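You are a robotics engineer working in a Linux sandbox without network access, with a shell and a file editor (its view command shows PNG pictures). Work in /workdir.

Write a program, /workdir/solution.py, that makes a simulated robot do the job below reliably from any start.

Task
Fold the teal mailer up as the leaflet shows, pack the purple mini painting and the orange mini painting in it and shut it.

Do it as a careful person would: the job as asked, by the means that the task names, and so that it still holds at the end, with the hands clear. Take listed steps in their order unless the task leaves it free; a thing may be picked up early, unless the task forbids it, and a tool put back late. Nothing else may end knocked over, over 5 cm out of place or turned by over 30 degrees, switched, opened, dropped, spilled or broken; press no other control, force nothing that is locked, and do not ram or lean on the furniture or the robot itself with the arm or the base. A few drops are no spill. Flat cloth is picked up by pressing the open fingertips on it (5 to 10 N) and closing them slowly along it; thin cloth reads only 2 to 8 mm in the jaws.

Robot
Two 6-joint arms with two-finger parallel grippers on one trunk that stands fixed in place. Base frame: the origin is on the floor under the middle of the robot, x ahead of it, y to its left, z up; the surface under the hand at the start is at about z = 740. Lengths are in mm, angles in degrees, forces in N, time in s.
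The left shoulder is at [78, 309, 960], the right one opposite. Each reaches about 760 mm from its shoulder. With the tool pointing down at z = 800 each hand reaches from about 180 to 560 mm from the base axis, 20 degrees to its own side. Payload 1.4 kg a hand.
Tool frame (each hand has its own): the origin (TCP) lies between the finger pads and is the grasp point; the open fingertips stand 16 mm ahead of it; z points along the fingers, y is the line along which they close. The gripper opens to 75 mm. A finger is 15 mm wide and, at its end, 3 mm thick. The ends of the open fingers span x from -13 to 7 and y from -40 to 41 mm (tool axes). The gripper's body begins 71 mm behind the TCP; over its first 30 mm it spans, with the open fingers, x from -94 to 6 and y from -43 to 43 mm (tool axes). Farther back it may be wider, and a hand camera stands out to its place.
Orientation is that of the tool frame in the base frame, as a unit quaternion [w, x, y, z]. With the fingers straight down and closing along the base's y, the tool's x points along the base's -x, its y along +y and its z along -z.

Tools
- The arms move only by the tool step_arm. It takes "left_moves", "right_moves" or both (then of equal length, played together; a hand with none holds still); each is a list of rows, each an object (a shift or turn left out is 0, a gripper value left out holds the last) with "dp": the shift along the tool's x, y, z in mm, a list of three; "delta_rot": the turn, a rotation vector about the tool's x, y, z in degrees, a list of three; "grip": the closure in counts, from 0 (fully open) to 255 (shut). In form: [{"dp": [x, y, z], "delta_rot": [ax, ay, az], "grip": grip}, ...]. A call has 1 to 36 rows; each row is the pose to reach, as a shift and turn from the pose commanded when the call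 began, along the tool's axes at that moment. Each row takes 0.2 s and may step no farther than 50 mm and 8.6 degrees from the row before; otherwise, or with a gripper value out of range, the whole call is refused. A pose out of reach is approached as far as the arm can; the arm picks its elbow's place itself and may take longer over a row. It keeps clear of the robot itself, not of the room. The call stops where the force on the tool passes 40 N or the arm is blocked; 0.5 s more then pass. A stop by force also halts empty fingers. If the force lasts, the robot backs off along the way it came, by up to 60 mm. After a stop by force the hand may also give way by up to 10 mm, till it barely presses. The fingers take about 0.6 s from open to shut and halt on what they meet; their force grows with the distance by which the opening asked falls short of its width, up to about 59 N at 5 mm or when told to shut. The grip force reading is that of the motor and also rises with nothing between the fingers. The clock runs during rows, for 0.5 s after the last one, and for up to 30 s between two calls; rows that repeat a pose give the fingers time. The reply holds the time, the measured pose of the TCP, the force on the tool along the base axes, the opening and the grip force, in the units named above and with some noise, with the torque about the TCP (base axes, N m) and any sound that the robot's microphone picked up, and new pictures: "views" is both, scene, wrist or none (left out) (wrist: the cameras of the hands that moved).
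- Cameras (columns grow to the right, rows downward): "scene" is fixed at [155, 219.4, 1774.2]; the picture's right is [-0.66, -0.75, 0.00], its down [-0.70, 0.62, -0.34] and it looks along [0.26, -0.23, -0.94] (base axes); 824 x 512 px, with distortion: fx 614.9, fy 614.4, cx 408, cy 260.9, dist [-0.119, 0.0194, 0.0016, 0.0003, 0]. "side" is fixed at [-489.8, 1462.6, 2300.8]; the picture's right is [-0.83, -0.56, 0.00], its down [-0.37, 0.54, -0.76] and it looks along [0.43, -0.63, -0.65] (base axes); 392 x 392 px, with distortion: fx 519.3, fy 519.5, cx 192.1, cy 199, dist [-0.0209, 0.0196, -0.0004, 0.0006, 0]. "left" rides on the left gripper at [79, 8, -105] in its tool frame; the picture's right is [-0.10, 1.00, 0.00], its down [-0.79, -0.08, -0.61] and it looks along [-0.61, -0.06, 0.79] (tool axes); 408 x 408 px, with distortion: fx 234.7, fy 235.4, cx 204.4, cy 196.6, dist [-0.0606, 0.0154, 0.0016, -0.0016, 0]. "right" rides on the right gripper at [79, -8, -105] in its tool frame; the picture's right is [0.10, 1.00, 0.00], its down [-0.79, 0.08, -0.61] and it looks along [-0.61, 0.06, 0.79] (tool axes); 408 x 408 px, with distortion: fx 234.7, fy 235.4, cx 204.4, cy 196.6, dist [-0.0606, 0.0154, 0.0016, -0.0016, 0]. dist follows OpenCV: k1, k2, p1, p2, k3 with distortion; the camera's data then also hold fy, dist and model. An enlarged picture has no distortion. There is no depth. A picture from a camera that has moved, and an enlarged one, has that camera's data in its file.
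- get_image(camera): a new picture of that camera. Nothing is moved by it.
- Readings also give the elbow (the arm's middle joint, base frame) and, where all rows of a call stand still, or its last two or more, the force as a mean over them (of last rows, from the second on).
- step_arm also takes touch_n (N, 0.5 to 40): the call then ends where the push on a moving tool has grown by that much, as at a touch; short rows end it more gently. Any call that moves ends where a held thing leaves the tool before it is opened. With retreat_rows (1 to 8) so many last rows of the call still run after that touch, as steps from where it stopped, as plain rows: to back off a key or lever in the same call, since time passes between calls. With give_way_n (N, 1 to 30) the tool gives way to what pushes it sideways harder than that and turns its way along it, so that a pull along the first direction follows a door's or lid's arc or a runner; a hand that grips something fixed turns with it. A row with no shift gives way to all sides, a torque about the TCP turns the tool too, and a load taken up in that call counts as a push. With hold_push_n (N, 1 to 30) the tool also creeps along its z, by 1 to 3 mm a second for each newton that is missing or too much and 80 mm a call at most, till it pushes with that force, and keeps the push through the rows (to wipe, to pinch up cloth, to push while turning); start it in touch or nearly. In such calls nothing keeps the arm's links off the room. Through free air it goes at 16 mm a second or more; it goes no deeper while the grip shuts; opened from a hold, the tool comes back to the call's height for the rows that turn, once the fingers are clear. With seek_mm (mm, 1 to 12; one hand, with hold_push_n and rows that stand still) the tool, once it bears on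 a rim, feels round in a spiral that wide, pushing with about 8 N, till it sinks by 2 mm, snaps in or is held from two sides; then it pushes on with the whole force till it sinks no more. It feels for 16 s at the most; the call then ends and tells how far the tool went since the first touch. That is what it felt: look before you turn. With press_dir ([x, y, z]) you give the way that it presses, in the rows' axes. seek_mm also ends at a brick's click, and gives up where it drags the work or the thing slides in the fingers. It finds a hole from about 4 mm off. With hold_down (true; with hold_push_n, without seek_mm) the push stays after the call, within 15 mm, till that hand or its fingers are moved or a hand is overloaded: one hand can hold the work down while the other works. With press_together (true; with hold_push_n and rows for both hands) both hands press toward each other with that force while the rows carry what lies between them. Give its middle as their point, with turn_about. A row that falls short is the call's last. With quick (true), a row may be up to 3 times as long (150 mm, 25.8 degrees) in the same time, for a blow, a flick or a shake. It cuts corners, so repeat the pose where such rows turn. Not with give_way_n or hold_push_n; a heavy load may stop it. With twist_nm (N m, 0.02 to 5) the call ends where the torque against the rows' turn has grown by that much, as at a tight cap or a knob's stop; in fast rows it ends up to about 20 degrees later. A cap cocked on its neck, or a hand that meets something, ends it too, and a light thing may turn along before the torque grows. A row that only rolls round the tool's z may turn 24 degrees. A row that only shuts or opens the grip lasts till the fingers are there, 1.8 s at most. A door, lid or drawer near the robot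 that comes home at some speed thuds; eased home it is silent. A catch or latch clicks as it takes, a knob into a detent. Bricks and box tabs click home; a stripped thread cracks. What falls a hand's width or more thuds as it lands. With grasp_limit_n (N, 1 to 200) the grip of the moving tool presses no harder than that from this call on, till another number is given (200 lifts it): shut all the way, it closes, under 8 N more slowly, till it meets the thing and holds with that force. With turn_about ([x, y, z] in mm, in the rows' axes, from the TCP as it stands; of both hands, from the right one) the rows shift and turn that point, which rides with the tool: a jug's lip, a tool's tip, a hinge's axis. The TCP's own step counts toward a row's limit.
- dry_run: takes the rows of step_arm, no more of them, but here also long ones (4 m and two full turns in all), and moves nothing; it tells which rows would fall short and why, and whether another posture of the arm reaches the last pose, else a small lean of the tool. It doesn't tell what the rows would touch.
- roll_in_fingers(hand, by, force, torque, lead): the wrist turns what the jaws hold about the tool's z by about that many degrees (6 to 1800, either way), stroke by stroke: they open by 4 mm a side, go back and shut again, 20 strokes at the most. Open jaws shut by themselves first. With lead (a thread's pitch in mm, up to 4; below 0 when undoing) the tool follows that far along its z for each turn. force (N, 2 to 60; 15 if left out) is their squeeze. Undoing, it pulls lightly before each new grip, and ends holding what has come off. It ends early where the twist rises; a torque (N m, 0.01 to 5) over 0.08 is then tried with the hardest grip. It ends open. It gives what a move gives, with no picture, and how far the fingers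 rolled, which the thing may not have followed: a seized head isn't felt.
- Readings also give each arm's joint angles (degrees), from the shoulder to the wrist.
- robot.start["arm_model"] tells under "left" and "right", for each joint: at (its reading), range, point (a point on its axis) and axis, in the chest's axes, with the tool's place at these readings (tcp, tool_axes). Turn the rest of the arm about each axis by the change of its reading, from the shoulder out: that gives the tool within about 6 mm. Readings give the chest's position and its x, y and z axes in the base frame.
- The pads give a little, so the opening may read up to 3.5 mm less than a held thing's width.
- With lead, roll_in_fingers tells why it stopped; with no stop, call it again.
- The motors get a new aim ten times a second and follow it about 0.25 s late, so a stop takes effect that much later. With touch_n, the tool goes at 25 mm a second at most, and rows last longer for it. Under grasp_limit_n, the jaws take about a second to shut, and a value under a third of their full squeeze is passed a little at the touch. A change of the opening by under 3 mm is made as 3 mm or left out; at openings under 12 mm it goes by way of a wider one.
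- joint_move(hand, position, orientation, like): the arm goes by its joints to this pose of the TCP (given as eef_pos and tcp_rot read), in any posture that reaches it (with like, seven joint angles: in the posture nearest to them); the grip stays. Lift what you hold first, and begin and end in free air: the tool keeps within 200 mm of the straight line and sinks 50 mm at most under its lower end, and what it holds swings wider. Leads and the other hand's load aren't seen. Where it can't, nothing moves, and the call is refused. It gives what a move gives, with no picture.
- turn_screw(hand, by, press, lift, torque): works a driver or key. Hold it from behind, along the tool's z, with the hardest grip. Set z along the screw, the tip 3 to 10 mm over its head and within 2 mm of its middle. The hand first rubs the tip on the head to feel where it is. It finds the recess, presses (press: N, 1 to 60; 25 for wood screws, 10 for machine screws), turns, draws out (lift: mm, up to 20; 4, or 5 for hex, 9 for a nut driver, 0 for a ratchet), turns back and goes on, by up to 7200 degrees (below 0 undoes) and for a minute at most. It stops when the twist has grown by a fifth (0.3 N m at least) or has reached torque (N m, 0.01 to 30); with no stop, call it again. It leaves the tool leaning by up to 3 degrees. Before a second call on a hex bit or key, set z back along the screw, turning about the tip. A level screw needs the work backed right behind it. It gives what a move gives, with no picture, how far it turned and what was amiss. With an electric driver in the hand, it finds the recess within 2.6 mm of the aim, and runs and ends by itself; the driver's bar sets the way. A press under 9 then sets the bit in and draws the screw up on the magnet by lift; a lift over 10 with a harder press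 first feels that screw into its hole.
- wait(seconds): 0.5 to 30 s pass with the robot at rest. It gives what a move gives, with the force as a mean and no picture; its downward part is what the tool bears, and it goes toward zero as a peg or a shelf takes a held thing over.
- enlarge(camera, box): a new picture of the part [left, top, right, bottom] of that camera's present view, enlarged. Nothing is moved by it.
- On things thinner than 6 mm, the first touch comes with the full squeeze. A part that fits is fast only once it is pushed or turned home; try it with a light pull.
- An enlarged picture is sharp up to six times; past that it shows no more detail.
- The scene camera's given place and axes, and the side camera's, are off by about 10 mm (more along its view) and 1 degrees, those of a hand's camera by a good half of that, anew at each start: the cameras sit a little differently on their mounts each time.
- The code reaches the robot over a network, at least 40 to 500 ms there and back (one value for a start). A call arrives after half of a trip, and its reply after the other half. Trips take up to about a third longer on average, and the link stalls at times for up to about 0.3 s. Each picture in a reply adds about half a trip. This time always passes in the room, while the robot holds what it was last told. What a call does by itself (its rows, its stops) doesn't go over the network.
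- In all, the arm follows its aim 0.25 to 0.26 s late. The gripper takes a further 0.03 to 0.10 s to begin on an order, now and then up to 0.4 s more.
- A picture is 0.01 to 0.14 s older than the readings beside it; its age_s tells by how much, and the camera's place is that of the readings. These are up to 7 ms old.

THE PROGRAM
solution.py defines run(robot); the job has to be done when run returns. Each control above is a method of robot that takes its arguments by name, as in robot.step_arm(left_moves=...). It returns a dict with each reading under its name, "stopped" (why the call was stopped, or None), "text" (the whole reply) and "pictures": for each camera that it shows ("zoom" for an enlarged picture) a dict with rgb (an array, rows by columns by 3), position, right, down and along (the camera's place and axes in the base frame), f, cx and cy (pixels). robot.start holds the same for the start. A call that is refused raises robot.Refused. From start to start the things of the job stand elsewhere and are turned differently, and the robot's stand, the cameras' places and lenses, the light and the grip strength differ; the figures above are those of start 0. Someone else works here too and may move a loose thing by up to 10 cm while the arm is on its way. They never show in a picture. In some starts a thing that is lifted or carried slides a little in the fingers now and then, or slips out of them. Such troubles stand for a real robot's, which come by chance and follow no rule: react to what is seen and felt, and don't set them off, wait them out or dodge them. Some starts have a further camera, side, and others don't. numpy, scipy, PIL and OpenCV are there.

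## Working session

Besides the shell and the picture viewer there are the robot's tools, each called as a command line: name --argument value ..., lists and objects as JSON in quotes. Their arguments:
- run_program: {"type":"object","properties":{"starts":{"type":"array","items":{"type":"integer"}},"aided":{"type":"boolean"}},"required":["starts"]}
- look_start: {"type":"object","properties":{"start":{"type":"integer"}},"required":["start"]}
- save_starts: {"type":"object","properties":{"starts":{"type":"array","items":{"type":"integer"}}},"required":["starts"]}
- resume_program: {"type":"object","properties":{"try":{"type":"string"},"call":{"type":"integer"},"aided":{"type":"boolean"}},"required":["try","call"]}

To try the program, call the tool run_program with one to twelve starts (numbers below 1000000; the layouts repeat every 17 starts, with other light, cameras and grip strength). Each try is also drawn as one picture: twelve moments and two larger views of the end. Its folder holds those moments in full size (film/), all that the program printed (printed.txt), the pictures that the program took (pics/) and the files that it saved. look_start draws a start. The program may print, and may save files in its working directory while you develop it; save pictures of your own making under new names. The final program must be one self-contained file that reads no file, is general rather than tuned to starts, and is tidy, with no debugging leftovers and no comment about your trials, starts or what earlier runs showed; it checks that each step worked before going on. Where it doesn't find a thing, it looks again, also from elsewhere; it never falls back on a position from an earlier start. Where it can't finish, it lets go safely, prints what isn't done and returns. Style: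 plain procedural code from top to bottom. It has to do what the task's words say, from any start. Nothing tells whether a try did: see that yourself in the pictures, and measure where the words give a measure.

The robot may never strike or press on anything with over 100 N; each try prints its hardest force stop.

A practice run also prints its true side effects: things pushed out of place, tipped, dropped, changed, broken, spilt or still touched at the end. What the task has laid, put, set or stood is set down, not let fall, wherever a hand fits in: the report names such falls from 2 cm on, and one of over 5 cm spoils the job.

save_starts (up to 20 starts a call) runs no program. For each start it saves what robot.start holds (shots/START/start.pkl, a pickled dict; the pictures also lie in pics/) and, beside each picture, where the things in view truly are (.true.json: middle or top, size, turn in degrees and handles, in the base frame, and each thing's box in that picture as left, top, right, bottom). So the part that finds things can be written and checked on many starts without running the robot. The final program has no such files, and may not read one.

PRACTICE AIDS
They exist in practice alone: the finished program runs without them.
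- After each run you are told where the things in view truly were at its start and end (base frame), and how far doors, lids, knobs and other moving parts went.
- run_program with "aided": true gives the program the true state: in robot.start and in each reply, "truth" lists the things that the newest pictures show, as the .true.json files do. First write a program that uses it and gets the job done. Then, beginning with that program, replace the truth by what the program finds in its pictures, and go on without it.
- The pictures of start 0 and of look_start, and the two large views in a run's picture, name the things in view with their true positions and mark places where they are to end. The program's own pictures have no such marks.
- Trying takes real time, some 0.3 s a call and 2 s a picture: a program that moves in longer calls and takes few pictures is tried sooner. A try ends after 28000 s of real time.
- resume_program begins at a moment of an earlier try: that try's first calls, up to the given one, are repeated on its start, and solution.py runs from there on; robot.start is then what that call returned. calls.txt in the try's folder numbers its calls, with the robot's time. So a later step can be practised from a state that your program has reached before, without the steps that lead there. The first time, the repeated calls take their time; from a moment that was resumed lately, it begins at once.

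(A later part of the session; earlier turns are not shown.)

run_program --starts '[104,105,106,107,108,111,113,117,118,119]' --aided false

```text
start 104: the program ran to its end; ended at 1720 s after 820 calls; force stops 0; side effects: none; picture: runs/105_start104/film.png
truly, at the start (base frame, mm): teal mailer middle [400.0, 217.0, 741.0], turned -26.0 degrees; purple mini painting middle [334.0, -202.0, 749.0], turned -55.0 degrees; teal mailer inside top [402.0, 221.0, 743.0], turned -26.0 degrees; orange mini painting middle [577.0, -33.0, 749.0], turned 76.0 degrees; teal mailer left front ear middle [264.0, 187.0, 741.0], turned to -0.0 degrees (shut 90.0, open 0.0); teal mailer front wall middle [362.0, 138.0, 741.0], turned to 0.0 degrees (shut 90.0, open 0.0); teal mailer left outer wall middle [292.0, 269.0, 741.0], turned to -0.0 degrees (shut 90.0, open 0.0); teal mailer left wall top middle [261.0, 284.0, 741.0], turned to -0.0 degrees (shut 90.0, open 0.0); teal mailer left inner wall middle [230.0, 299.0, 741.0], turned to -0.0 degrees (shut 90.0, open 0.0); teal mailer right front ear middle [462.0, 91.0, 741.0], turned to -0.0 degrees (shut 90.0, open 0.0); teal mailer left back ear middle [339.0, 343.0, 741.0], turned to 0.0 degrees (shut 90.0, open 0.0); teal mailer back wall middle [439.0, 296.0, 741.0], turned to -0.0 degrees (shut 90.0, open 0.0); teal mailer right outer wall middle [509.0, 165.0, 741.0], turned to -0.0 degrees (shut 90.0, open 0.0); teal mailer right wall top middle [540.0, 150.0, 741.0], turned to 0.0 degrees (shut 90.0, open 0.0); teal mailer right back ear middle [537.0, 247.0, 741.0], turned to 0.0 degrees (shut 90.0, open 0.0); teal mailer left lid wing middle [386.0, 418.0, 741.0], turned to 0.0 degrees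 (shut 90.0, open 0.0)
truly, at the end (base frame, mm): teal mailer middle [362.0, 28.0, 741.0], turned -89.0 degrees; purple mini painting middle [365.0, 30.0, 752.0], turned 92.0 degrees; teal mailer inside top [366.0, 28.0, 743.0], turned -89.0 degrees; orange mini painting middle [363.0, 27.0, 770.0], turned 91.0 degrees; teal mailer right wall top middle [363.0, -58.0, 805.0], turned to 87.5 degrees (shut 90.0, open 0.0); teal mailer right front ear middle [331.0, -58.0, 772.0], turned to 89.5 degrees (shut 90.0, open 0.0); teal mailer right outer wall middle [363.0, -61.0, 773.0], turned to 89.6 degrees (shut 90.0, open 0.0); teal mailer right inner wall middle [363.0, -54.0, 774.0], turned to 91.8 degrees (shut 90.0, open 0.0); teal mailer right lid wing middle [364.0, -47.0, 779.0], turned to 95.0 degrees (shut 90.0, open 0.0); teal mailer left wall top middle [360.0, 113.0, 804.0], turned to 92.8 degrees (shut 90.0, open 0.0); teal mailer right back ear middle [394.0, -57.0, 771.0], turned to 89.5 degrees (shut 90.0, open 0.0); teal mailer left front ear middle [328.0, 112.0, 772.0], turned to 89.5 degrees (shut 90.0, open 0.0); teal mailer left outer wall middle [360.0, 116.0, 773.0], turned to 89.6 degrees (shut 90.0, open 0.0); teal mailer left inner wall middle [360.0, 109.0, 773.0], turned to 86.5 degrees (shut 90.0, open 0.0); teal mailer left lid wing middle [361.0, 104.0, 779.0], turned to 91.5 degrees (shut 90.0, open 0.0); teal mailer left back ear middle [391.0, 113.0, 771.0], turned to 89.5 degrees (shut 90.0, open 0.0)
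truly, parts that move: teal mailer left front ear turns from 90 (shut) to 0 (open) degrees: -0 at the start, -5.4 to 166.7 on the way, 89.5 at the end; teal mailer front wall turns from 90 (shut) to 0 (open) degrees: 0 at the start, 0 to 137.5 on the way, 89.2 at the end; teal mailer left outer wall turns from 90 (shut) to 0 (open) degrees: -0 at the start, -0.1 to 90.6 on the way, 89.6 at the end; teal mailer left wall top turns from 90 (shut) to 0 (open) degrees: -0 at the start, -0 to 98.2 on the way, 92.8 at the end; teal mailer left inner wall turns from 90 (shut) to 0 (open) degrees: -0 at the start, -0 to 110.5 on the way, 86.5 at the end; teal mailer right front ear turns from 90 (shut) to 0 (open) degrees: -0 at the start, -5.4 to 157.8 on the way, 89.5 at the end; teal mailer left back ear turns from 90 (shut) to 0 (open) degrees: 0 at the start, -5.5 to 157.9 on the way, 89.5 at the end; teal mailer back wall turns from 90 (shut) to 0 (open) degrees: -0 at the start, -0.4 to 131.5 on the way, 91.1 at the end
the mailer is folded, packed and shut

start 105: the program ran to its end; ended at 1584 s after 790 calls; force stops 0; side effects: none; picture: runs/105_start105/film.png
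truly, at the start (base frame, mm): teal mailer middle [306.0, 156.0, 741.0], turned -166.0 degrees; purple mini painting middle [208.0, -163.0, 749.0], turned -17.0 degrees; teal mailer inside top [307.0, 152.0, 743.0], turned -166.0 degrees; orange mini painting middle [463.0, -170.0, 749.0], turned 67.0 degrees; teal mailer tuck flap middle [370.0, -93.0, 741.0], turned to -0.0 degrees (shut 90.0, open 0.0); teal mailer lid middle [349.0, -13.0, 741.0], turned to -0.0 degrees (shut 90.0, open 0.0); teal mailer right lid wing middle [252.0, -39.0, 741.0], turned to 0.0 degrees (shut 90.0, open 0.0); teal mailer front wall middle [284.0, 240.0, 741.0], turned to 0.0 degrees (shut 90.0, open 0.0); teal mailer left front ear middle [391.0, 267.0, 741.0], turned to -0.0 degrees (shut 90.0, open 0.0); teal mailer left outer wall middle [422.0, 185.0, 741.0], turned to -0.0 degrees (shut 90.0, open 0.0); teal mailer back wall middle [328.0, 70.0, 741.0], turned to -0.0 degrees (shut 90.0, open 0.0); teal mailer left lid wing middle [447.0, 11.0, 741.0], turned to 0.0 degrees (shut 90.0, open 0.0); teal mailer left wall top middle [456.0, 194.0, 741.0], turned to 0.0 degrees (shut 90.0, open 0.0); teal mailer right back ear middle [221.0, 44.0, 741.0], turned to 0.0 degrees (shut 90.0, open 0.0); teal mailer left back ear middle [434.0, 99.0, 741.0], turned to 0.0 degrees (shut 90.0, open 0.0); teal mailer left inner wall middle [489.0, 203.0, 741.0], turned to 0.0 degrees (shut 90.0, open 0.0)
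truly, at the end (base frame, mm): teal mailer middle [376.0, 12.0, 741.0], turned -92.0 degrees; purple mini painting middle [376.0, 16.0, 752.0], turned 90.0 degrees; teal mailer inside top [380.0, 11.0, 743.0], turned -92.0 degrees; orange mini painting middle [371.0, 11.0, 770.0], turned 91.0 degrees; teal mailer right wall top middle [373.0, -74.0, 804.0], turned to 93.4 degrees (shut 90.0, open 0.0); teal mailer right front ear middle [342.0, -72.0, 772.0], turned to 89.5 degrees (shut 90.0, open 0.0); teal mailer right outer wall middle [373.0, -77.0, 773.0], turned to 89.6 degrees (shut 90.0, open 0.0); teal mailer right inner wall middle [374.0, -70.0, 773.0], turned to 86.0 degrees (shut 90.0, open 0.0); teal mailer right lid wing middle [375.0, -63.0, 779.0], turned to 95.8 degrees (shut 90.0, open 0.0); teal mailer left wall top middle [379.0, 97.0, 804.0], turned to 93.5 degrees (shut 90.0, open 0.0); teal mailer right back ear middle [404.0, -75.0, 771.0], turned to 89.5 degrees (shut 90.0, open 0.0); teal mailer left front ear middle [347.0, 98.0, 772.0], turned to 89.5 degrees (shut 90.0, open 0.0); teal mailer left outer wall middle [379.0, 100.0, 773.0], turned to 89.6 degrees (shut 90.0, open 0.0); teal mailer left inner wall middle [379.0, 93.0, 773.0], turned to 85.8 degrees (shut 90.0, open 0.0); teal mailer left lid wing middle [380.0, 87.0, 779.0], turned to 92.6 degrees (shut 90.0, open 0.0); teal mailer left back ear middle [410.0, 96.0, 771.0], turned to 89.5 degrees (shut 90.0, open 0.0)
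truly, parts that move: teal mailer tuck flap turns from 90 (shut) to 0 (open) degrees: -0 at the start, -1 to 120.3 on the way, 88.2 at the end; teal mailer lid turns from 90 (shut) to 0 (open) degrees: -0 at the start, -3.1 to 91.4 on the way, 91.3 at the end; teal mailer right lid wing turns from 90 (shut) to 0 (open) degrees: 0 at the start, -17.1 to 164.7 on the way, 95.8 at the end; teal mailer front wall turns from 90 (shut) to 0 (open) degrees: 0 at the start, 0 to 138.7 on the way, 89.3 at the end; teal mailer left front ear turns from 90 (shut) to 0 (open) degrees: -0 at the start, -7.7 to 162.9 on the way, 89.5 at the end; teal mailer left outer wall turns from 90 (shut) to 0 (open) degrees: -0 at the start, -0.1 to 90.5 on the way, 89.6 at the end; teal mailer back wall turns from 90 (shut) to 0 (open) degrees: -0 at the start, -0.2 to 131 on the way, 91.1 at the end; teal mailer left lid wing turns from 90 (shut) to 0 (open) degrees: 0 at the start, 0 to 159.3 on the way, 92.6 at the end
the mailer is folded, packed and shut

start 106: the program ran to its end; ended at 1624 s after 798 calls; force stops 0; side effects: none; picture: runs/105_start106/film.png
truly, at the start (base frame, mm): teal mailer middle [316.0, 67.0, 741.0], turned -66.0 degrees; purple mini painting middle [339.0, -314.0, 749.0], turned -49.0 degrees; teal mailer inside top [320.0, 69.0, 743.0], turned -66.0 degrees; orange mini painting middle [482.0, -229.0, 749.0], turned 84.0 degrees; teal mailer front wall middle [236.0, 32.0, 741.0], turned to 0.0 degrees (shut 90.0, open 0.0); teal mailer left front ear middle [192.0, 133.0, 741.0], turned to -0.0 degrees (shut 90.0, open 0.0); teal mailer left outer wall middle [268.0, 177.0, 741.0], turned to -0.0 degrees (shut 90.0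, open 0.0); teal mailer right front ear middle [281.0, -68.0, 741.0], turned to -0.0 degrees (shut 90.0, open 0.0); teal mailer right outer wall middle [364.0, -43.0, 741.0], turned to -0.0 degrees (shut 90.0, open 0.0); teal mailer back wall middle [397.0, 103.0, 741.0], turned to -0.0 degrees (shut 90.0, open 0.0); teal mailer right inner wall middle [392.0, -106.0, 741.0], turned to 0.0 degrees (shut 90.0, open 0.0); teal mailer left wall top middle [254.0, 209.0, 741.0], turned to 0.0 degrees (shut 90.0, open 0.0); teal mailer right wall top middle [378.0, -75.0, 741.0], turned to 0.0 degrees (shut 90.0, open 0.0); teal mailer left back ear middle [351.0, 203.0, 741.0], turned to 0.0 degrees (shut 90.0, open 0.0); teal mailer right back ear middle [439.0, 1.0, 741.0], turned to 0.0 degrees (shut 90.0, open 0.0); teal mailer left inner wall middle [240.0, 241.0, 741.0], turned to 0.0 degrees (shut 90.0, open 0.0)
truly, at the end (base frame, mm): teal mailer middle [370.0, 25.0, 741.0], turned -88.0 degrees; purple mini painting middle [370.0, 22.0, 752.0], turned 92.0 degrees; teal mailer inside top [374.0, 25.0, 743.0], turned -88.0 degrees; orange mini painting middle [366.0, 25.0, 770.0], turned 91.0 degrees; teal mailer right wall top middle [373.0, -60.0, 804.0], turned to 91.8 degrees (shut 90.0, open 0.0); teal mailer right front ear middle [341.0, -61.0, 772.0], turned to 89.5 degrees (shut 90.0, open 0.0); teal mailer right outer wall middle [373.0, -63.0, 773.0], turned to 89.6 degrees (shut 90.0, open 0.0); teal mailer left wall top middle [368.0, 110.0, 805.0], turned to 84.9 degrees (shut 90.0, open 0.0); teal mailer right inner wall middle [373.0, -56.0, 773.0], turned to 87.6 degrees (shut 90.0, open 0.0); teal mailer right lid wing middle [374.0, -49.0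, 779.0], turned to 97.8 degrees (shut 90.0, open 0.0); teal mailer right back ear middle [404.0, -59.0, 771.0], turned to 89.5 degrees (shut 90.0, open 0.0); teal mailer left front ear middle [336.0, 109.0, 772.0], turned to 89.5 degrees (shut 90.0, open 0.0); teal mailer left outer wall middle [368.0, 114.0, 773.0], turned to 89.6 degrees (shut 90.0, open 0.0); teal mailer left inner wall middle [368.0, 107.0, 774.0], turned to 94.4 degrees (shut 90.0, open 0.0); teal mailer left lid wing middle [369.0, 102.0, 779.0], turned to 89.7 degrees (shut 90.0, open 0.0); teal mailer lid middle [371.0, 25.0, 802.0], turned to 91.3 degrees (shut 90.0, open 0.0)
truly, parts that move: teal mailer front wall turns from 90 (shut) to 0 (open) degrees: 0 at the start, 0 to 139.2 on the way, 89.3 at the end; teal mailer left front ear turns from 90 (shut) to 0 (open) degrees: -0 at the start, -8.9 to 160.4 on the way, 89.5 at the end; teal mailer left outer wall turns from 90 (shut) to 0 (open) degrees: -0 at the start, -0.1 to 90.5 on the way, 89.6 at the end; teal mailer right front ear turns from 90 (shut) to 0 (open) degrees: -0 at the start, -8.9 to 147.9 on the way, 89.5 at the end; teal mailer right outer wall turns from 90 (shut) to 0 (open) degrees: -0 at the start, -7.5 to 92 on the way, 89.6 at the end; teal mailer back wall turns from 90 (shut) to 0 (open) degrees: -0 at the start, -0.4 to 124.4 on the way, 91.1 at the end; teal mailer right inner wall turns from 90 (shut) to 0 (open) degrees: 0 at the start, 0 to 110.1 on the way, 87.6 at the end; teal mailer left wall top turns from 90 (shut) to 0 (open) degrees: 0 at the start, 0 to 98.8 on the way, 84.9 at the end
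the mailer is folded, packed and shut

start 107: the program ran to its end; ended at 1830 s after 835 calls; force stops 0; side effects: none; picture: runs/105_start107/film.png
truly, at the start (base frame, mm): teal mailer middle [280.0, 42.0, 741.0], turned -84.0 degrees; purple mini painting middle [244.0, -334.0, 749.0], turned 78.0 degrees; teal mailer inside top [284.0, 42.0, 743.0], turned -84.0 degrees; orange mini painting middle [521.0, -201.0, 749.0], turned 18.0 degrees; teal mailer front wall middle [193.0, 32.0, 741.0], turned to 0.0 degrees (shut 90.0, open 0.0); teal mailer back wall middle [368.0, 51.0, 741.0], turned to -0.0 degrees (shut 90.0, open 0.0); teal mailer left outer wall middle [267.0, 161.0, 741.0], turned to -0.0 degrees (shut 90.0, open 0.0); teal mailer right outer wall middle [293.0, -78.0, 741.0], turned to -0.0 degrees (shut 90.0, open 0.0); teal mailer left front ear middle [182.0, 142.0, 741.0], turned to -0.0 degrees (shut 90.0, open 0.0); teal mailer left back ear middle [355.0, 160.0, 741.0], turned to 0.0 degrees (shut 90.0, open 0.0); teal mailer right front ear middle [206.0, -77.0, 741.0], turned to -0.0 degrees (shut 90.0, open 0.0); teal mailer right back ear middle [378.0, -58.0, 741.0], turned to 0.0 degrees (shut 90.0, open 0.0); teal mailer left wall top middle [264.0, 196.0, 741.0], turned to 0.0 degrees (shut 90.0, open 0.0); teal mailer right wall top middle [297.0, -112.0, 741.0], turned to 0.0 degrees (shut 90.0, open 0.0); teal mailer right inner wall middle [301.0, -146.0, 741.0], turned to 0.0 degrees (shut 90.0, open 0.0); teal mailer lid middle [454.0, 60.0, 741.0], turned to -0.0 degrees (shut 90.0, open 0.0)
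truly, at the end (base frame, mm): teal mailer middle [368.0, 13.0, 741.0], turned -91.0 degrees; purple mini painting middle [365.0, 13.0, 752.0], turned 88.0 degrees; teal mailer inside top [372.0, 13.0, 743.0], turned -91.0 degrees; orange mini painting middle [366.0, 9.0, 770.0], turned 88.0 degrees; teal mailer right wall top middle [366.0, -72.0, 804.0], turned to 93.6 degrees (shut 90.0, open 0.0); teal mailer right front ear middle [334.0, -71.0, 772.0], turned to 89.5 degrees (shut 90.0, open 0.0); teal mailer right outer wall middle [366.0, -75.0, 773.0], turned to 89.6 degrees (shut 90.0, open 0.0); teal mailer left wall top middle [369.0, 99.0, 804.0], turned to 92.8 degrees (shut 90.0, open 0.0); teal mailer right inner wall middle [366.0, -68.0, 773.0], turned to 85.7 degrees (shut 90.0, open 0.0); teal mailer right lid wing middle [367.0, -61.0, 779.0], turned to 95.8 degrees (shut 90.0, open 0.0); teal mailer right back ear middle [397.0, -72.0, 771.0], turned to 89.5 degrees (shut 90.0, open 0.0); teal mailer left front ear middle [337.0, 99.0, 772.0], turned to 89.5 degrees (shut 90.0, open 0.0); teal mailer left outer wall middle [369.0, 102.0, 773.0], turned to 89.6 degrees (shut 90.0, open 0.0); teal mailer left inner wall middle [369.0, 95.0, 773.0], turned to 86.5 degrees (shut 90.0, open 0.0); teal mailer left lid wing middle [370.0, 89.0, 779.0], turned to 93.1 degrees (shut 90.0, open 0.0); teal mailer left back ear middle [400.0, 98.0, 771.0], turned to 89.5 degrees (shut 90.0, open 0.0)
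truly, parts that move: teal mailer front wall turns from 90 (shut) to 0 (open) degrees: 0 at the start, 0 to 139.7 on the way, 89.3 at the end; teal mailer back wall turns from 90 (shut) to 0 (open) degrees: -0 at the start, -0.3 to 130.6 on the way, 91 at the end; teal mailer left outer wall turns from 90 (shut) to 0 (open) degrees: -0 at the start, -0.1 to 90.6 on the way, 89.6 at the end; teal mailer right outer wall turns from 90 (shut) to 0 (open) degrees: -0 at the start, -9 to 91.9 on the way, 89.6 at the end; teal mailer left front ear turns from 90 (shut) to 0 (open) degrees: -0 at the start, -10 to 167.3 on the way, 89.5 at the end; teal mailer left back ear turns from 90 (shut) to 0 (open) degrees: 0 at the start, -5.6 to 159.6 on the way, 89.5 at the end; teal mailer right front ear turns from 90 (shut) to 0 (open) degrees: -0 at the start, -10 to 159.8 on the way, 89.5 at the end; teal mailer right back ear turns from 90 (shut) to 0 (open) degrees: 0 at the start, -5.8 to 145.5 on the way, 89.5 at the end
the mailer is folded, packed and shut

start 108: the program ran to its end; ended at 3429 s after 1552 calls; force stops 0; side effects: none; picture: runs/105_start108/film.png
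truly, at the start (base frame, mm): teal mailer middle [454.0, 139.0, 741.0], turned 49.0 degrees; purple mini painting middle [551.0, -137.0, 749.0], turned 64.0 degrees; teal mailer inside top [451.0, 141.0, 743.0], turned 49.0 degrees; orange mini painting middle [407.0, -123.0, 749.0], turned 76.0 degrees; teal mailer left back ear middle [317.0, 113.0, 741.0], turned to 0.0 degrees (shut 90.0, open 0.0); teal mailer left lid wing middle [257.0, 178.0, 741.0], turned to 0.0 degrees (shut 90.0, open 0.0); teal mailer left inner wall middle [330.0, -4.0, 741.0], turned to 0.0 degrees (shut 90.0, open 0.0); teal mailer back wall middle [388.0, 197.0, 741.0], turned to -0.0 degrees (shut 90.0, open 0.0); teal mailer left outer wall middle [375.0, 48.0, 741.0], turned to -0.0 degrees (shut 90.0, open 0.0); teal mailer left wall top middle [352.0, 22.0, 741.0], turned to 0.0 degrees (shut 90.0, open 0.0); teal mailer lid middle [323.0, 253.0, 741.0], turned to -0.0 degrees (shut 90.0, open 0.0); teal mailer left front ear middle [447.0, -1.0, 741.0], turned to -0.0 degrees (shut 90.0, open 0.0); teal mailer tuck flap middle [260.0, 308.0, 741.0], turned to -0.0 degrees (shut 90.0, open 0.0); teal mailer right back ear middle [461.0, 279.0, 741.0], turned to 0.0 degrees (shut 90.0, open 0.0); teal mailer right lid wing middle [388.0, 329.0, 741.0], turned to 0.0 degrees (shut 90.0, open 0.0); teal mailer front wall middle [520.0, 81.0, 741.0], turned to 0.0 degrees (shut 90.0, open 0.0)
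truly, at the end (base frame, mm): teal mailer middle [383.0, 21.0, 741.0], turned -88.0 degrees; purple mini painting middle [332.0, -332.0, 749.0], turned 0.0 degrees; teal mailer inside top [387.0, 21.0, 743.0], turned -88.0 degrees; orange mini painting middle [524.0, -331.0, 749.0], turned 0.0 degrees; teal mailer right lid wing middle [443.0, -77.0, 860.0], turned to -9.0 degrees (shut 90.0, open 0.0); teal mailer left lid wing middle [432.0, 123.0, 860.0], turned to 1.0 degrees (shut 90.0, open 0.0); teal mailer right wall top middle [386.0, -64.0, 804.0], turned to 92.6 degrees (shut 90.0, open 0.0); teal mailer left inner wall middle [376.0, 210.0, 743.0], turned to -0.1 degrees (shut 90.0, open 0.0); teal mailer right front ear middle [353.0, -65.0, 773.0], turned to 89.6 degrees (shut 90.0, open 0.0); teal mailer left wall top middle [377.0, 176.0, 742.0], turned to 0.5 degrees (shut 90.0, open 0.0); teal mailer right outer wall middle [386.0, -68.0, 773.0], turned to 89.6 degrees (shut 90.0, open 0.0); teal mailer right inner wall middle [386.0, -60.0, 773.0], turned to 86.7 degrees (shut 90.0, open 0.0); teal mailer right back ear middle [417.0, -63.0, 771.0], turned to 89.5 degrees (shut 90.0, open 0.0); teal mailer left front ear middle [347.0, 103.0, 773.0], turned to 93.2 degrees (shut 90.0, open 0.0); teal mailer left outer wall middle [379.0, 141.0, 742.0], turned to 0.4 degrees (shut 90.0, open 0.0); teal mailer tuck flap middle [432.0, 23.0, 942.0], turned to -0.1 degrees (shut 90.0, open 0.0)
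truly, parts that move: teal mailer left back ear turns from 90 (shut) to 0 (open) degrees: 0 at the start, -4.3 to 162 on the way, 94 at the end; teal mailer left lid wing turns from 90 (shut) to 0 (open) degrees: 0 at the start, -0.1 to 5.8 on the way, 1 at the end; teal mailer left inner wall turns from 90 (shut) to 0 (open) degrees: 0 at the start, -0.1 to 0 on the way, -0.1 at the end; teal mailer back wall turns from 90 (shut) to 0 (open) degrees: -0 at the start, -0.7 to 131.4 on the way, 91.2 at the end; teal mailer left outer wall turns from 90 (shut) to 0 (open) degrees: -0 at the start, -0.1 to 6 on the way, 0.4 at the end; teal mailer left wall top turns from 90 (shut) to 0 (open) degrees: 0 at the start, 0 to 2.3 on the way, 0.5 at the end; teal mailer lid turns from 90 (shut) to 0 (open) degrees: -0 at the start, -2.8 to 9.7 on the way, 1.2 at the end; teal mailer left front ear turns from 90 (shut) to 0 (open) degrees: -0 at the start, -12.8 to 160.9 on the way, 93.2 at the end
trying again, as the right side would not lock
trying again, as the right side would not lock
trying again, as the right side would not lock
stopped, as the right side would not lock
not done: locking the right side; locking the left side; packing the purple painting; packing the orange painting; folding the right wing and the flap in; folding the left wing in; shutting the lid; taking the hands away

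start 111: the program ran to its end; ended at 1566 s after 807 calls; force stops 0; side effects: none; picture: runs/105_start111/film.png
truly, at the start (base frame, mm): teal mailer middle [358.0, 193.0, 741.0], turned -69.0 degrees; purple mini painting middle [413.0, -178.0, 749.0], turned -68.0 degrees; teal mailer inside top [362.0, 195.0, 743.0], turned -69.0 degrees; orange mini painting middle [555.0, -48.0, 749.0], turned -26.0 degrees; teal mailer left outer wall middle [316.0, 305.0, 741.0], turned to -0.0 degrees (shut 90.0, open 0.0); teal mailer left back ear middle [401.0, 327.0, 741.0], turned to 0.0 degrees (shut 90.0, open 0.0); teal mailer left wall top middle [304.0, 338.0, 741.0], turned to 0.0 degrees (shut 90.0, open 0.0); teal mailer back wall middle [441.0, 224.0, 741.0], turned to -0.0 degrees (shut 90.0, open 0.0); teal mailer left inner wall middle [292.0, 370.0, 741.0], turned to 0.0 degrees (shut 90.0, open 0.0); teal mailer left front ear middle [238.0, 265.0, 741.0], turned to -0.0 degrees (shut 90.0, open 0.0); teal mailer front wall middle [276.0, 162.0, 741.0], turned to 0.0 degrees (shut 90.0, open 0.0); teal mailer right front ear middle [316.0, 60.0, 741.0], turned to -0.0 degrees (shut 90.0, open 0.0); teal mailer right inner wall middle [425.0, 16.0, 741.0], turned to 0.0 degrees (shut 90.0, open 0.0); teal mailer left lid wing middle [486.0, 349.0, 741.0], turned to 0.0 degrees (shut 90.0, open 0.0); teal mailer right wall top middle [413.0, 48.0, 741.0], turned to 0.0 degrees (shut 90.0, open 0.0); teal mailer lid middle [522.0, 255.0, 741.0], turned to -0.0 degrees (shut 90.0, open 0.0)
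truly, at the end (base frame, mm): teal mailer middle [366.0, 21.0, 741.0], turned -91.0 degrees; purple mini painting middle [367.0, 20.0, 752.0], turned 90.0 degrees; teal mailer inside top [370.0, 21.0, 743.0], turned -91.0 degrees; orange mini painting middle [365.0, 23.0, 770.0], turned 90.0 degrees; teal mailer right wall top middle [366.0, -64.0, 805.0], turned to 88.0 degrees (shut 90.0, open 0.0); teal mailer right front ear middle [334.0, -63.0, 772.0], turned to 89.5 degrees (shut 90.0, open 0.0); teal mailer right outer wall middle [365.0, -67.0, 773.0], turned to 89.6 degrees (shut 90.0, open 0.0); teal mailer right lid wing middle [367.0, -55.0, 779.0], turned to 90.3 degrees (shut 90.0, open 0.0); teal mailer right inner wall middle [366.0, -60.0, 774.0], turned to 91.3 degrees (shut 90.0, open 0.0); teal mailer left wall top middle [367.0, 107.0, 805.0], turned to 89.7 degrees (shut 90.0, open 0.0); teal mailer right back ear middle [396.0, -64.0, 771.0], turned to 89.5 degrees (shut 90.0, open 0.0); teal mailer left front ear middle [335.0, 107.0, 772.0], turned to 89.5 degrees (shut 90.0, open 0.0); teal mailer left outer wall middle [367.0, 110.0, 773.0], turned to 89.6 degrees (shut 90.0, open 0.0); teal mailer left inner wall middle [367.0, 103.0, 774.0], turned to 89.7 degrees (shut 90.0, open 0.0); teal mailer left lid wing middle [368.0, 98.0, 779.0], turned to 91.6 degrees (shut 90.0, open 0.0); teal mailer left back ear middle [398.0, 106.0, 771.0], turned to 89.5 degrees (shut 90.0, open 0.0)
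truly, parts that move: teal mailer left outer wall turns from 90 (shut) to 0 (open) degrees: -0 at the start, -0.1 to 90.5 on the way, 89.6 at the end; teal mailer left back ear turns from 90 (shut) to 0 (open) degrees: 0 at the start, -5.9 to 157.9 on the way, 89.5 at the end; teal mailer left wall top turns from 90 (shut) to 0 (open) degrees: 0 at the start, 0 to 99.2 on the way, 89.7 at the end; teal mailer back wall turns from 90 (shut) to 0 (open) degrees: -0 at the start, -0.2 to 124.7 on the way, 91.1 at the end; teal mailer left inner wall turns from 90 (shut) to 0 (open) degrees: 0 at the start, 0 to 107.5 on the way, 89.7 at the end; teal mailer left front ear turns from 90 (shut) to 0 (open) degrees: -0 at the start, -2.1 to 164.7 on the way, 89.5 at the end; teal mailer front wall turns from 90 (shut) to 0 (open) degrees: 0 at the start, 0 to 135.5 on the way, 89.3 at the end; teal mailer right front ear turns from 90 (shut) to 0 (open) degrees: -0 at the start, -2.1 to 153.5 on the way, 89.5 at the end
the mailer is folded, packed and shut

start 113: the program ran to its end; ended at 1322 s after 725 calls; force stops 0; side effects: none; picture: runs/105_start113/film.png
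truly, at the start (base frame, mm): teal mailer middle [405.0, 61.0, 741.0], turned -70.0 degrees; purple mini painting middle [314.0, -186.0, 749.0], turned -115.0 degrees; teal mailer inside top [409.0, 62.0, 743.0], turned -70.0 degrees; orange mini painting middle [477.0, -279.0, 749.0], turned 2.0 degrees; teal mailer right front ear middle [362.0, -72.0, 741.0], turned to -0.0 degrees (shut 90.0, open 0.0); teal mailer right inner wall middle [471.0, -117.0, 741.0], turned to 0.0 degrees (shut 90.0, open 0.0); teal mailer right wall top middle [459.0, -84.0, 741.0], turned to 0.0 degrees (shut 90.0, open 0.0); teal mailer right outer wall middle [447.0, -52.0, 741.0], turned to -0.0 degrees (shut 90.0, open 0.0); teal mailer front wall middle [323.0, 30.0, 741.0], turned to 0.0 degrees (shut 90.0, open 0.0); teal mailer left inner wall middle [339.0, 238.0, 741.0], turned to 0.0 degrees (shut 90.0, open 0.0); teal mailer right back ear middle [524.0, -12.0, 741.0], turned to 0.0 degrees (shut 90.0, open 0.0); teal mailer left wall top middle [351.0, 206.0, 741.0], turned to 0.0 degrees (shut 90.0, open 0.0); teal mailer left back ear middle [448.0, 194.0, 741.0], turned to 0.0 degrees (shut 90.0, open 0.0); teal mailer left outer wall middle [363.0, 173.0, 741.0], turned to -0.0 degrees (shut 90.0, open 0.0); teal mailer back wall middle [488.0, 91.0, 741.0], turned to -0.0 degrees (shut 90.0, open 0.0); teal mailer left lid wing middle [534.0, 216.0, 741.0], turned to 0.0 degrees (shut 90.0, open 0.0)
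truly, at the end (base frame, mm): teal mailer middle [354.0, 13.0, 741.0], turned -91.0 degrees; purple mini painting middle [352.0, 13.0, 752.0], turned -91.0 degrees; teal mailer inside top [358.0, 12.0, 743.0], turned -91.0 degrees; orange mini painting middle [355.0, 11.0, 770.0], turned 88.0 degrees; teal mailer right wall top middle [352.0, -73.0, 804.0], turned to 92.8 degrees (shut 90.0, open 0.0); teal mailer right front ear middle [320.0, -72.0, 772.0], turned to 89.5 degrees (shut 90.0, open 0.0); teal mailer right outer wall middle [352.0, -76.0, 773.0], turned to 89.6 degrees (shut 90.0, open 0.0); teal mailer right inner wall middle [352.0, -69.0, 773.0], turned to 86.6 degrees (shut 90.0, open 0.0); teal mailer right lid wing middle [354.0, -62.0, 779.0], turned to 95.2 degrees (shut 90.0, open 0.0); teal mailer left wall top middle [356.0, 98.0, 804.0], turned to 93.5 degrees (shut 90.0, open 0.0); teal mailer right back ear middle [383.0, -73.0, 771.0], turned to 89.5 degrees (shut 90.0, open 0.0); teal mailer left front ear middle [324.0, 98.0, 772.0], turned to 89.5 degrees (shut 90.0, open 0.0); teal mailer left outer wall middle [356.0, 101.0, 773.0], turned to 89.6 degrees (shut 90.0, open 0.0); teal mailer left inner wall middle [356.0, 94.0, 773.0], turned to 85.8 degrees (shut 90.0, open 0.0); teal mailer left lid wing middle [357.0, 89.0, 779.0], turned to 92.1 degrees (shut 90.0, open 0.0); teal mailer left back ear middle [387.0, 97.0, 771.0], turned to 89.5 degrees (shut 90.0, open 0.0)
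truly, parts that move: teal mailer right front ear turns from 90 (shut) to 0 (open) degrees: -0 at the start, -7.3 to 149.8 on the way, 89.5 at the end; teal mailer right inner wall turns from 90 (shut) to 0 (open) degrees: 0 at the start, 0 to 106.8 on the way, 86.6 at the end; teal mailer right wall top turns from 90 (shut) to 0 (open) degrees: 0 at the start, 0 to 94 on the way, 92.8 at the end; teal mailer right outer wall turns from 90 (shut) to 0 (open) degrees: -0 at the start, -5.7 to 91.6 on the way, 89.6 at the end; teal mailer front wall turns from 90 (shut) to 0 (open) degrees: 0 at the start, 0 to 138.5 on the way, 89.3 at the end; teal mailer left inner wall turns from 90 (shut) to 0 (open) degrees: 0 at the start, 0 to 105.7 on the way, 85.8 at the end; teal mailer right back ear turns from 90 (shut) to 0 (open) degrees: 0 at the start, -6.3 to 144.6 on the way, 89.5 at the end; teal mailer left wall top turns from 90 (shut) to 0 (open) degrees: 0 at the start, 0 to 98.6 on the way, 93.5 at the end
the mailer is folded, packed and shut

start 117: the program ran to its end; ended at 1560 s after 820 calls; force stops 1, the hardest at 40 N; side effects: none; picture: runs/105_start117/film.png
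truly, at the start (base frame, mm): teal mailer middle [416.0, 43.0, 741.0], turned -92.0 degrees; purple mini painting middle [426.0, -284.0, 749.0], turned -79.0 degrees; teal mailer inside top [420.0, 43.0, 743.0], turned -92.0 degrees; orange mini painting middle [589.0, -198.0, 749.0], turned 7.0 degrees; teal mailer left front ear middle [334.0, 157.0, 741.0], turned to -0.0 degrees (shut 90.0, open 0.0); teal mailer front wall middle [328.0, 47.0, 741.0], turned to 0.0 degrees (shut 90.0, open 0.0); teal mailer right inner wall middle [408.0, -146.0, 741.0], turned to 0.0 degrees (shut 90.0, open 0.0); teal mailer left outer wall middle [421.0, 163.0, 741.0], turned to -0.0 degrees (shut 90.0, open 0.0); teal mailer left wall top middle [422.0, 198.0, 741.0], turned to 0.0 degrees (shut 90.0, open 0.0); teal mailer right wall top middle [409.0, -112.0, 741.0], turned to 0.0 degrees (shut 90.0, open 0.0); teal mailer left inner wall middle [424.0, 232.0, 741.0], turned to 0.0 degrees (shut 90.0, open 0.0); teal mailer right front ear middle [325.0, -63.0, 741.0], turned to -0.0 degrees (shut 90.0, open 0.0); teal mailer right outer wall middle [411.0, -77.0, 741.0], turned to -0.0 degrees (shut 90.0, open 0.0); teal mailer left back ear middle [507.0, 149.0, 741.0], turned to 0.0 degrees (shut 90.0, open 0.0); teal mailer back wall middle [504.0, 39.0, 741.0], turned to -0.0 degrees (shut 90.0, open 0.0); teal mailer right back ear middle [498.0, -70.0, 741.0], turned to 0.0 degrees (shut 90.0, open 0.0)
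truly, at the end (base frame, mm): teal mailer middle [376.0, 24.0, 741.0], turned -90.0 degrees; purple mini painting middle [373.0, 23.0, 752.0], turned 89.0 degrees; teal mailer inside top [380.0, 24.0, 743.0], turned -90.0 degrees; orange mini painting middle [370.0, 23.0, 770.0], turned 90.0 degrees; teal mailer right wall top middle [375.0, -61.0, 804.0], turned to 93.2 degrees (shut 90.0, open 0.0); teal mailer right front ear middle [344.0, -60.0, 772.0], turned to 89.5 degrees (shut 90.0, open 0.0); teal mailer right outer wall middle [375.0, -64.0, 773.0], turned to 89.6 degrees (shut 90.0, open 0.0); teal mailer right inner wall middle [375.0, -57.0, 773.0], turned to 86.2 degrees (shut 90.0, open 0.0); teal mailer left wall top middle [377.0, 110.0, 804.0], turned to 93.2 degrees (shut 90.0, open 0.0); teal mailer right lid wing middle [376.0, -49.0, 779.0], turned to 99.9 degrees (shut 90.0, open 0.0); teal mailer right back ear middle [406.0, -61.0, 771.0], turned to 89.5 degrees (shut 90.0, open 0.0); teal mailer left front ear middle [345.0, 110.0, 772.0], turned to 89.5 degrees (shut 90.0, open 0.0); teal mailer left outer wall middle [377.0, 113.0, 773.0], turned to 89.6 degrees (shut 90.0, open 0.0); teal mailer left lid wing middle [378.0, 102.0, 779.0], turned to 89.0 degrees (shut 90.0, open 0.0); teal mailer left inner wall middle [377.0, 106.0, 773.0], turned to 86.1 degrees (shut 90.0, open 0.0); teal mailer left back ear middle [407.0, 109.0, 771.0], turned to 89.5 degrees (shut 90.0, open 0.0)
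truly, parts that move: teal mailer left front ear turns from 90 (shut) to 0 (open) degrees: -0 at the start, -12.9 to 158.1 on the way, 89.5 at the end; teal mailer front wall turns from 90 (shut) to 0 (open) degrees: 0 at the start, 0 to 141.1 on the way, 89.3 at the end; teal mailer right inner wall turns from 90 (shut) to 0 (open) degrees: 0 at the start, 0 to 106.9 on the way, 86.2 at the end; teal mailer left outer wall turns from 90 (shut) to 0 (open) degrees: -0 at the start, -0.1 to 90.5 on the way, 89.6 at the end; teal mailer left wall top turns from 90 (shut) to 0 (open) degrees: 0 at the start, 0 to 99.2 on the way, 93.2 at the end; teal mailer right wall top turns from 90 (shut) to 0 (open) degrees: 0 at the start, 0 to 98.3 on the way, 93.2 at the end; teal mailer left inner wall turns from 90 (shut) to 0 (open) degrees: 0 at the start, 0 to 108.3 on the way, 86.1 at the end; teal mailer right front ear turns from 90 (shut) to 0 (open) degrees: -0 at the start, -12.9 to 147.9 on the way, 89.5 at the end
trying again, as a move was cut short: stopped in row 1 (right hand): the force on the tool passed its limit at 40 N (the readings are from after the stop); the commanded pose is now the measured one
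the mailer is folded, packed and shut

start 118: the program ran to its end; ended at 1693 s after 807 calls; force stops 0; side effects: none; picture: runs/105_start118/film.png
truly, at the start (base frame, mm): teal mailer middle [494.0, 83.0, 741.0], turned 12.0 degrees; purple mini painting middle [361.0, -220.0, 749.0], turned 56.0 degrees; teal mailer inside top [493.0, 86.0, 743.0], turned 12.0 degrees; orange mini painting middle [617.0, -93.0, 749.0], turned 36.0 degrees; teal mailer left front ear middle [405.0, -25.0, 741.0], turned to -0.0 degrees (shut 90.0, open 0.0); teal mailer tuck flap middle [440.0, 334.0, 741.0], turned to -0.0 degrees (shut 90.0, open 0.0); teal mailer left inner wall middle [309.0, 43.0, 741.0], turned to 0.0 degrees (shut 90.0, open 0.0); teal mailer left wall top middle [343.0, 50.0, 741.0], turned to 0.0 degrees (shut 90.0, open 0.0); teal mailer left lid wing middle [359.0, 232.0, 741.0], turned to 0.0 degrees (shut 90.0, open 0.0); teal mailer left outer wall middle [377.0, 57.0, 741.0], turned to -0.0 degrees (shut 90.0, open 0.0); teal mailer lid middle [457.0, 253.0, 741.0], turned to -0.0 degrees (shut 90.0, open 0.0); teal mailer front wall middle [513.0, -3.0, 741.0], turned to 0.0 degrees (shut 90.0, open 0.0); teal mailer left back ear middle [368.0, 144.0, 741.0], turned to 0.0 degrees (shut 90.0, open 0.0); teal mailer right lid wing middle [555.0, 275.0, 741.0], turned to 0.0 degrees (shut 90.0, open 0.0); teal mailer back wall middle [476.0, 169.0, 741.0], turned to -0.0 degrees (shut 90.0, open 0.0)
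truly, at the end (base frame, mm): teal mailer middle [360.0, 28.0, 741.0], turned -89.0 degrees; purple mini painting middle [358.0, 23.0, 752.0], turned 91.0 degrees; teal mailer inside top [364.0, 28.0, 743.0], turned -89.0 degrees; orange mini painting middle [353.0, 30.0, 770.0], turned 90.0 degrees; teal mailer right wall top middle [360.0, -57.0, 805.0], turned to 88.1 degrees (shut 90.0, open 0.0); teal mailer right front ear middle [329.0, -57.0, 772.0], turned to 89.5 degrees (shut 90.0, open 0.0); teal mailer right outer wall middle [360.0, -60.0, 773.0], turned to 89.6 degrees (shut 90.0, open 0.0); teal mailer right inner wall middle [360.0, -53.0, 774.0], turned to 91.2 degrees (shut 90.0, open 0.0); teal mailer right lid wing middle [361.0, -46.0, 779.0], turned to 97.5 degrees (shut 90.0, open 0.0); teal mailer left wall top middle [359.0, 113.0, 804.0], turned to 92.8 degrees (shut 90.0, open 0.0); teal mailer left front ear middle [327.0, 113.0, 772.0], turned to 89.5 degrees (shut 90.0, open 0.0); teal mailer left outer wall middle [359.0, 117.0, 773.0], turned to 89.6 degrees (shut 90.0, open 0.0); teal mailer left inner wall middle [359.0, 110.0, 773.0], turned to 86.6 degrees (shut 90.0, open 0.0); teal mailer left lid wing middle [360.0, 105.0, 779.0], turned to 91.7 degrees (shut 90.0, open 0.0); teal mailer left back ear middle [390.0, 114.0, 771.0], turned to 89.5 degrees (shut 90.0, open 0.0); teal mailer lid middle [360.0, 28.0, 802.0], turned to 91.4 degrees (shut 90.0, open 0.0)
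truly, parts that move: teal mailer left front ear turns from 90 (shut) to 0 (open) degrees: -0 at the start, -8.4 to 164.8 on the way, 89.5 at the end; teal mailer tuck flap turns from 90 (shut) to 0 (open) degrees: -0 at the start, -1.4 to 115.7 on the way, 88.1 at the end; teal mailer left inner wall turns from 90 (shut) to 0 (open) degrees: 0 at the start, 0 to 110.2 on the way, 86.6 at the end; teal mailer left wall top turns from 90 (shut) to 0 (open) degrees: 0 at the start, -0.1 to 98.9 on the way, 92.8 at the end; teal mailer left lid wing turns from 90 (shut) to 0 (open) degrees: 0 at the start, 0 to 157.1 on the way, 91.7 at the end; teal mailer left outer wall turns from 90 (shut) to 0 (open) degrees: -0 at the start, -0.1 to 90.5 on the way, 89.6 at the end; teal mailer lid turns from 90 (shut) to 0 (open) degrees: -0 at the start, -3.8 to 91.4 on the way, 91.4 at the end; teal mailer front wall turns from 90 (shut) to 0 (open) degrees: 0 at the start, -0.1 to 139 on the way, 89.4 at the end
the mailer is folded, packed and shut

start 119: the program ran to its end; ended at 1498 s after 751 calls; force stops 0; side effects: none; picture: runs/105_start119/film.png
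truly, at the start (base frame, mm): teal mailer middle [412.0, 61.0, 741.0], turned -79.0 degrees; purple mini painting middle [296.0, -256.0, 749.0], turned 50.0 degrees; teal mailer inside top [416.0, 62.0, 743.0], turned -79.0 degrees; orange mini painting middle [457.0, -276.0, 749.0], turned -26.0 degrees; teal mailer right inner wall middle [448.0, -125.0, 741.0], turned to 0.0 degrees (shut 90.0, open 0.0); teal mailer right front ear middle [348.0, -64.0, 741.0], turned to -0.0 degrees (shut 90.0, open 0.0); teal mailer right wall top middle [442.0, -91.0, 741.0], turned to 0.0 degrees (shut 90.0, open 0.0); teal mailer right outer wall middle [435.0, -57.0, 741.0], turned to -0.0 degrees (shut 90.0, open 0.0); teal mailer left inner wall middle [376.0, 246.0, 741.0], turned to 0.0 degrees (shut 90.0, open 0.0); teal mailer left wall top middle [382.0, 213.0, 741.0], turned to 0.0 degrees (shut 90.0, open 0.0); teal mailer front wall middle [326.0, 44.0, 741.0], turned to 0.0 degrees (shut 90.0, open 0.0); teal mailer right back ear middle [518.0, -30.0, 741.0], turned to 0.0 degrees (shut 90.0, open 0.0); teal mailer left outer wall middle [389.0, 179.0, 741.0], turned to -0.0 degrees (shut 90.0, open 0.0); teal mailer left front ear middle [306.0, 152.0, 741.0], turned to -0.0 degrees (shut 90.0, open 0.0); teal mailer left back ear middle [476.0, 185.0, 741.0], turned to 0.0 degrees (shut 90.0, open 0.0); teal mailer back wall middle [498.0, 78.0, 741.0], turned to -0.0 degrees (shut 90.0, open 0.0)
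truly, at the end (base frame, mm): teal mailer middle [365.0, 19.0, 741.0], turned -91.0 degrees; purple mini painting middle [366.0, 18.0, 752.0], turned 89.0 degrees; teal mailer inside top [369.0, 19.0, 743.0], turned -91.0 degrees; orange mini painting middle [364.0, 20.0, 770.0], turned 89.0 degrees; teal mailer right wall top middle [364.0, -66.0, 805.0], turned to 84.9 degrees (shut 90.0, open 0.0); teal mailer right front ear middle [332.0, -66.0, 772.0], turned to 89.5 degrees (shut 90.0, open 0.0); teal mailer right outer wall middle [364.0, -69.0, 773.0], turned to 89.6 degrees (shut 90.0, open 0.0); teal mailer right inner wall middle [364.0, -62.0, 774.0], turned to 94.4 degrees (shut 90.0, open 0.0); teal mailer right lid wing middle [365.0, -56.0, 779.0], turned to 95.1 degrees (shut 90.0, open 0.0); teal mailer left wall top middle [366.0, 104.0, 804.0], turned to 92.8 degrees (shut 90.0, open 0.0); teal mailer right back ear middle [395.0, -66.0, 771.0], turned to 89.5 degrees (shut 90.0, open 0.0); teal mailer left front ear middle [334.0, 105.0, 772.0], turned to 89.5 degrees (shut 90.0, open 0.0); teal mailer left outer wall middle [366.0, 108.0, 773.0], turned to 89.6 degrees (shut 90.0, open 0.0); teal mailer left lid wing middle [367.0, 96.0, 779.0], turned to 90.3 degrees (shut 90.0, open 0.0); teal mailer left inner wall middle [366.0, 101.0, 773.0], turned to 86.5 degrees (shut 90.0, open 0.0); teal mailer left back ear middle [397.0, 104.0, 771.0], turned to 89.5 degrees (shut 90.0, open 0.0)
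truly, parts that move: teal mailer right inner wall turns from 90 (shut) to 0 (open) degrees: 0 at the start, 0 to 109.8 on the way, 94.4 at the end; teal mailer right front ear turns from 90 (shut) to 0 (open) degrees: -0 at the start, -10.1 to 158.3 on the way, 89.5 at the end; teal mailer right wall top turns from 90 (shut) to 0 (open) degrees: 0 at the start, 0 to 97.6 on the way, 84.9 at the end; teal mailer right outer wall turns from 90 (shut) to 0 (open) degrees: -0 at the start, -8.1 to 91.8 on the way, 89.6 at the end; teal mailer left inner wall turns from 90 (shut) to 0 (open) degrees: 0 at the start, 0 to 107.4 on the way, 86.5 at the end; teal mailer left wall top turns from 90 (shut) to 0 (open) degrees: 0 at the start, 0 to 99.1 on the way, 92.8 at the end; teal mailer front wall turns from 90 (shut) to 0 (open) degrees: 0 at the start, 0 to 139.8 on the way, 89.4 at the end; teal mailer right back ear turns from 90 (shut) to 0 (open) degrees: 0 at the start, -5.3 to 147.9 on the way, 89.5 at the end
the mailer is folded, packed and shut
```

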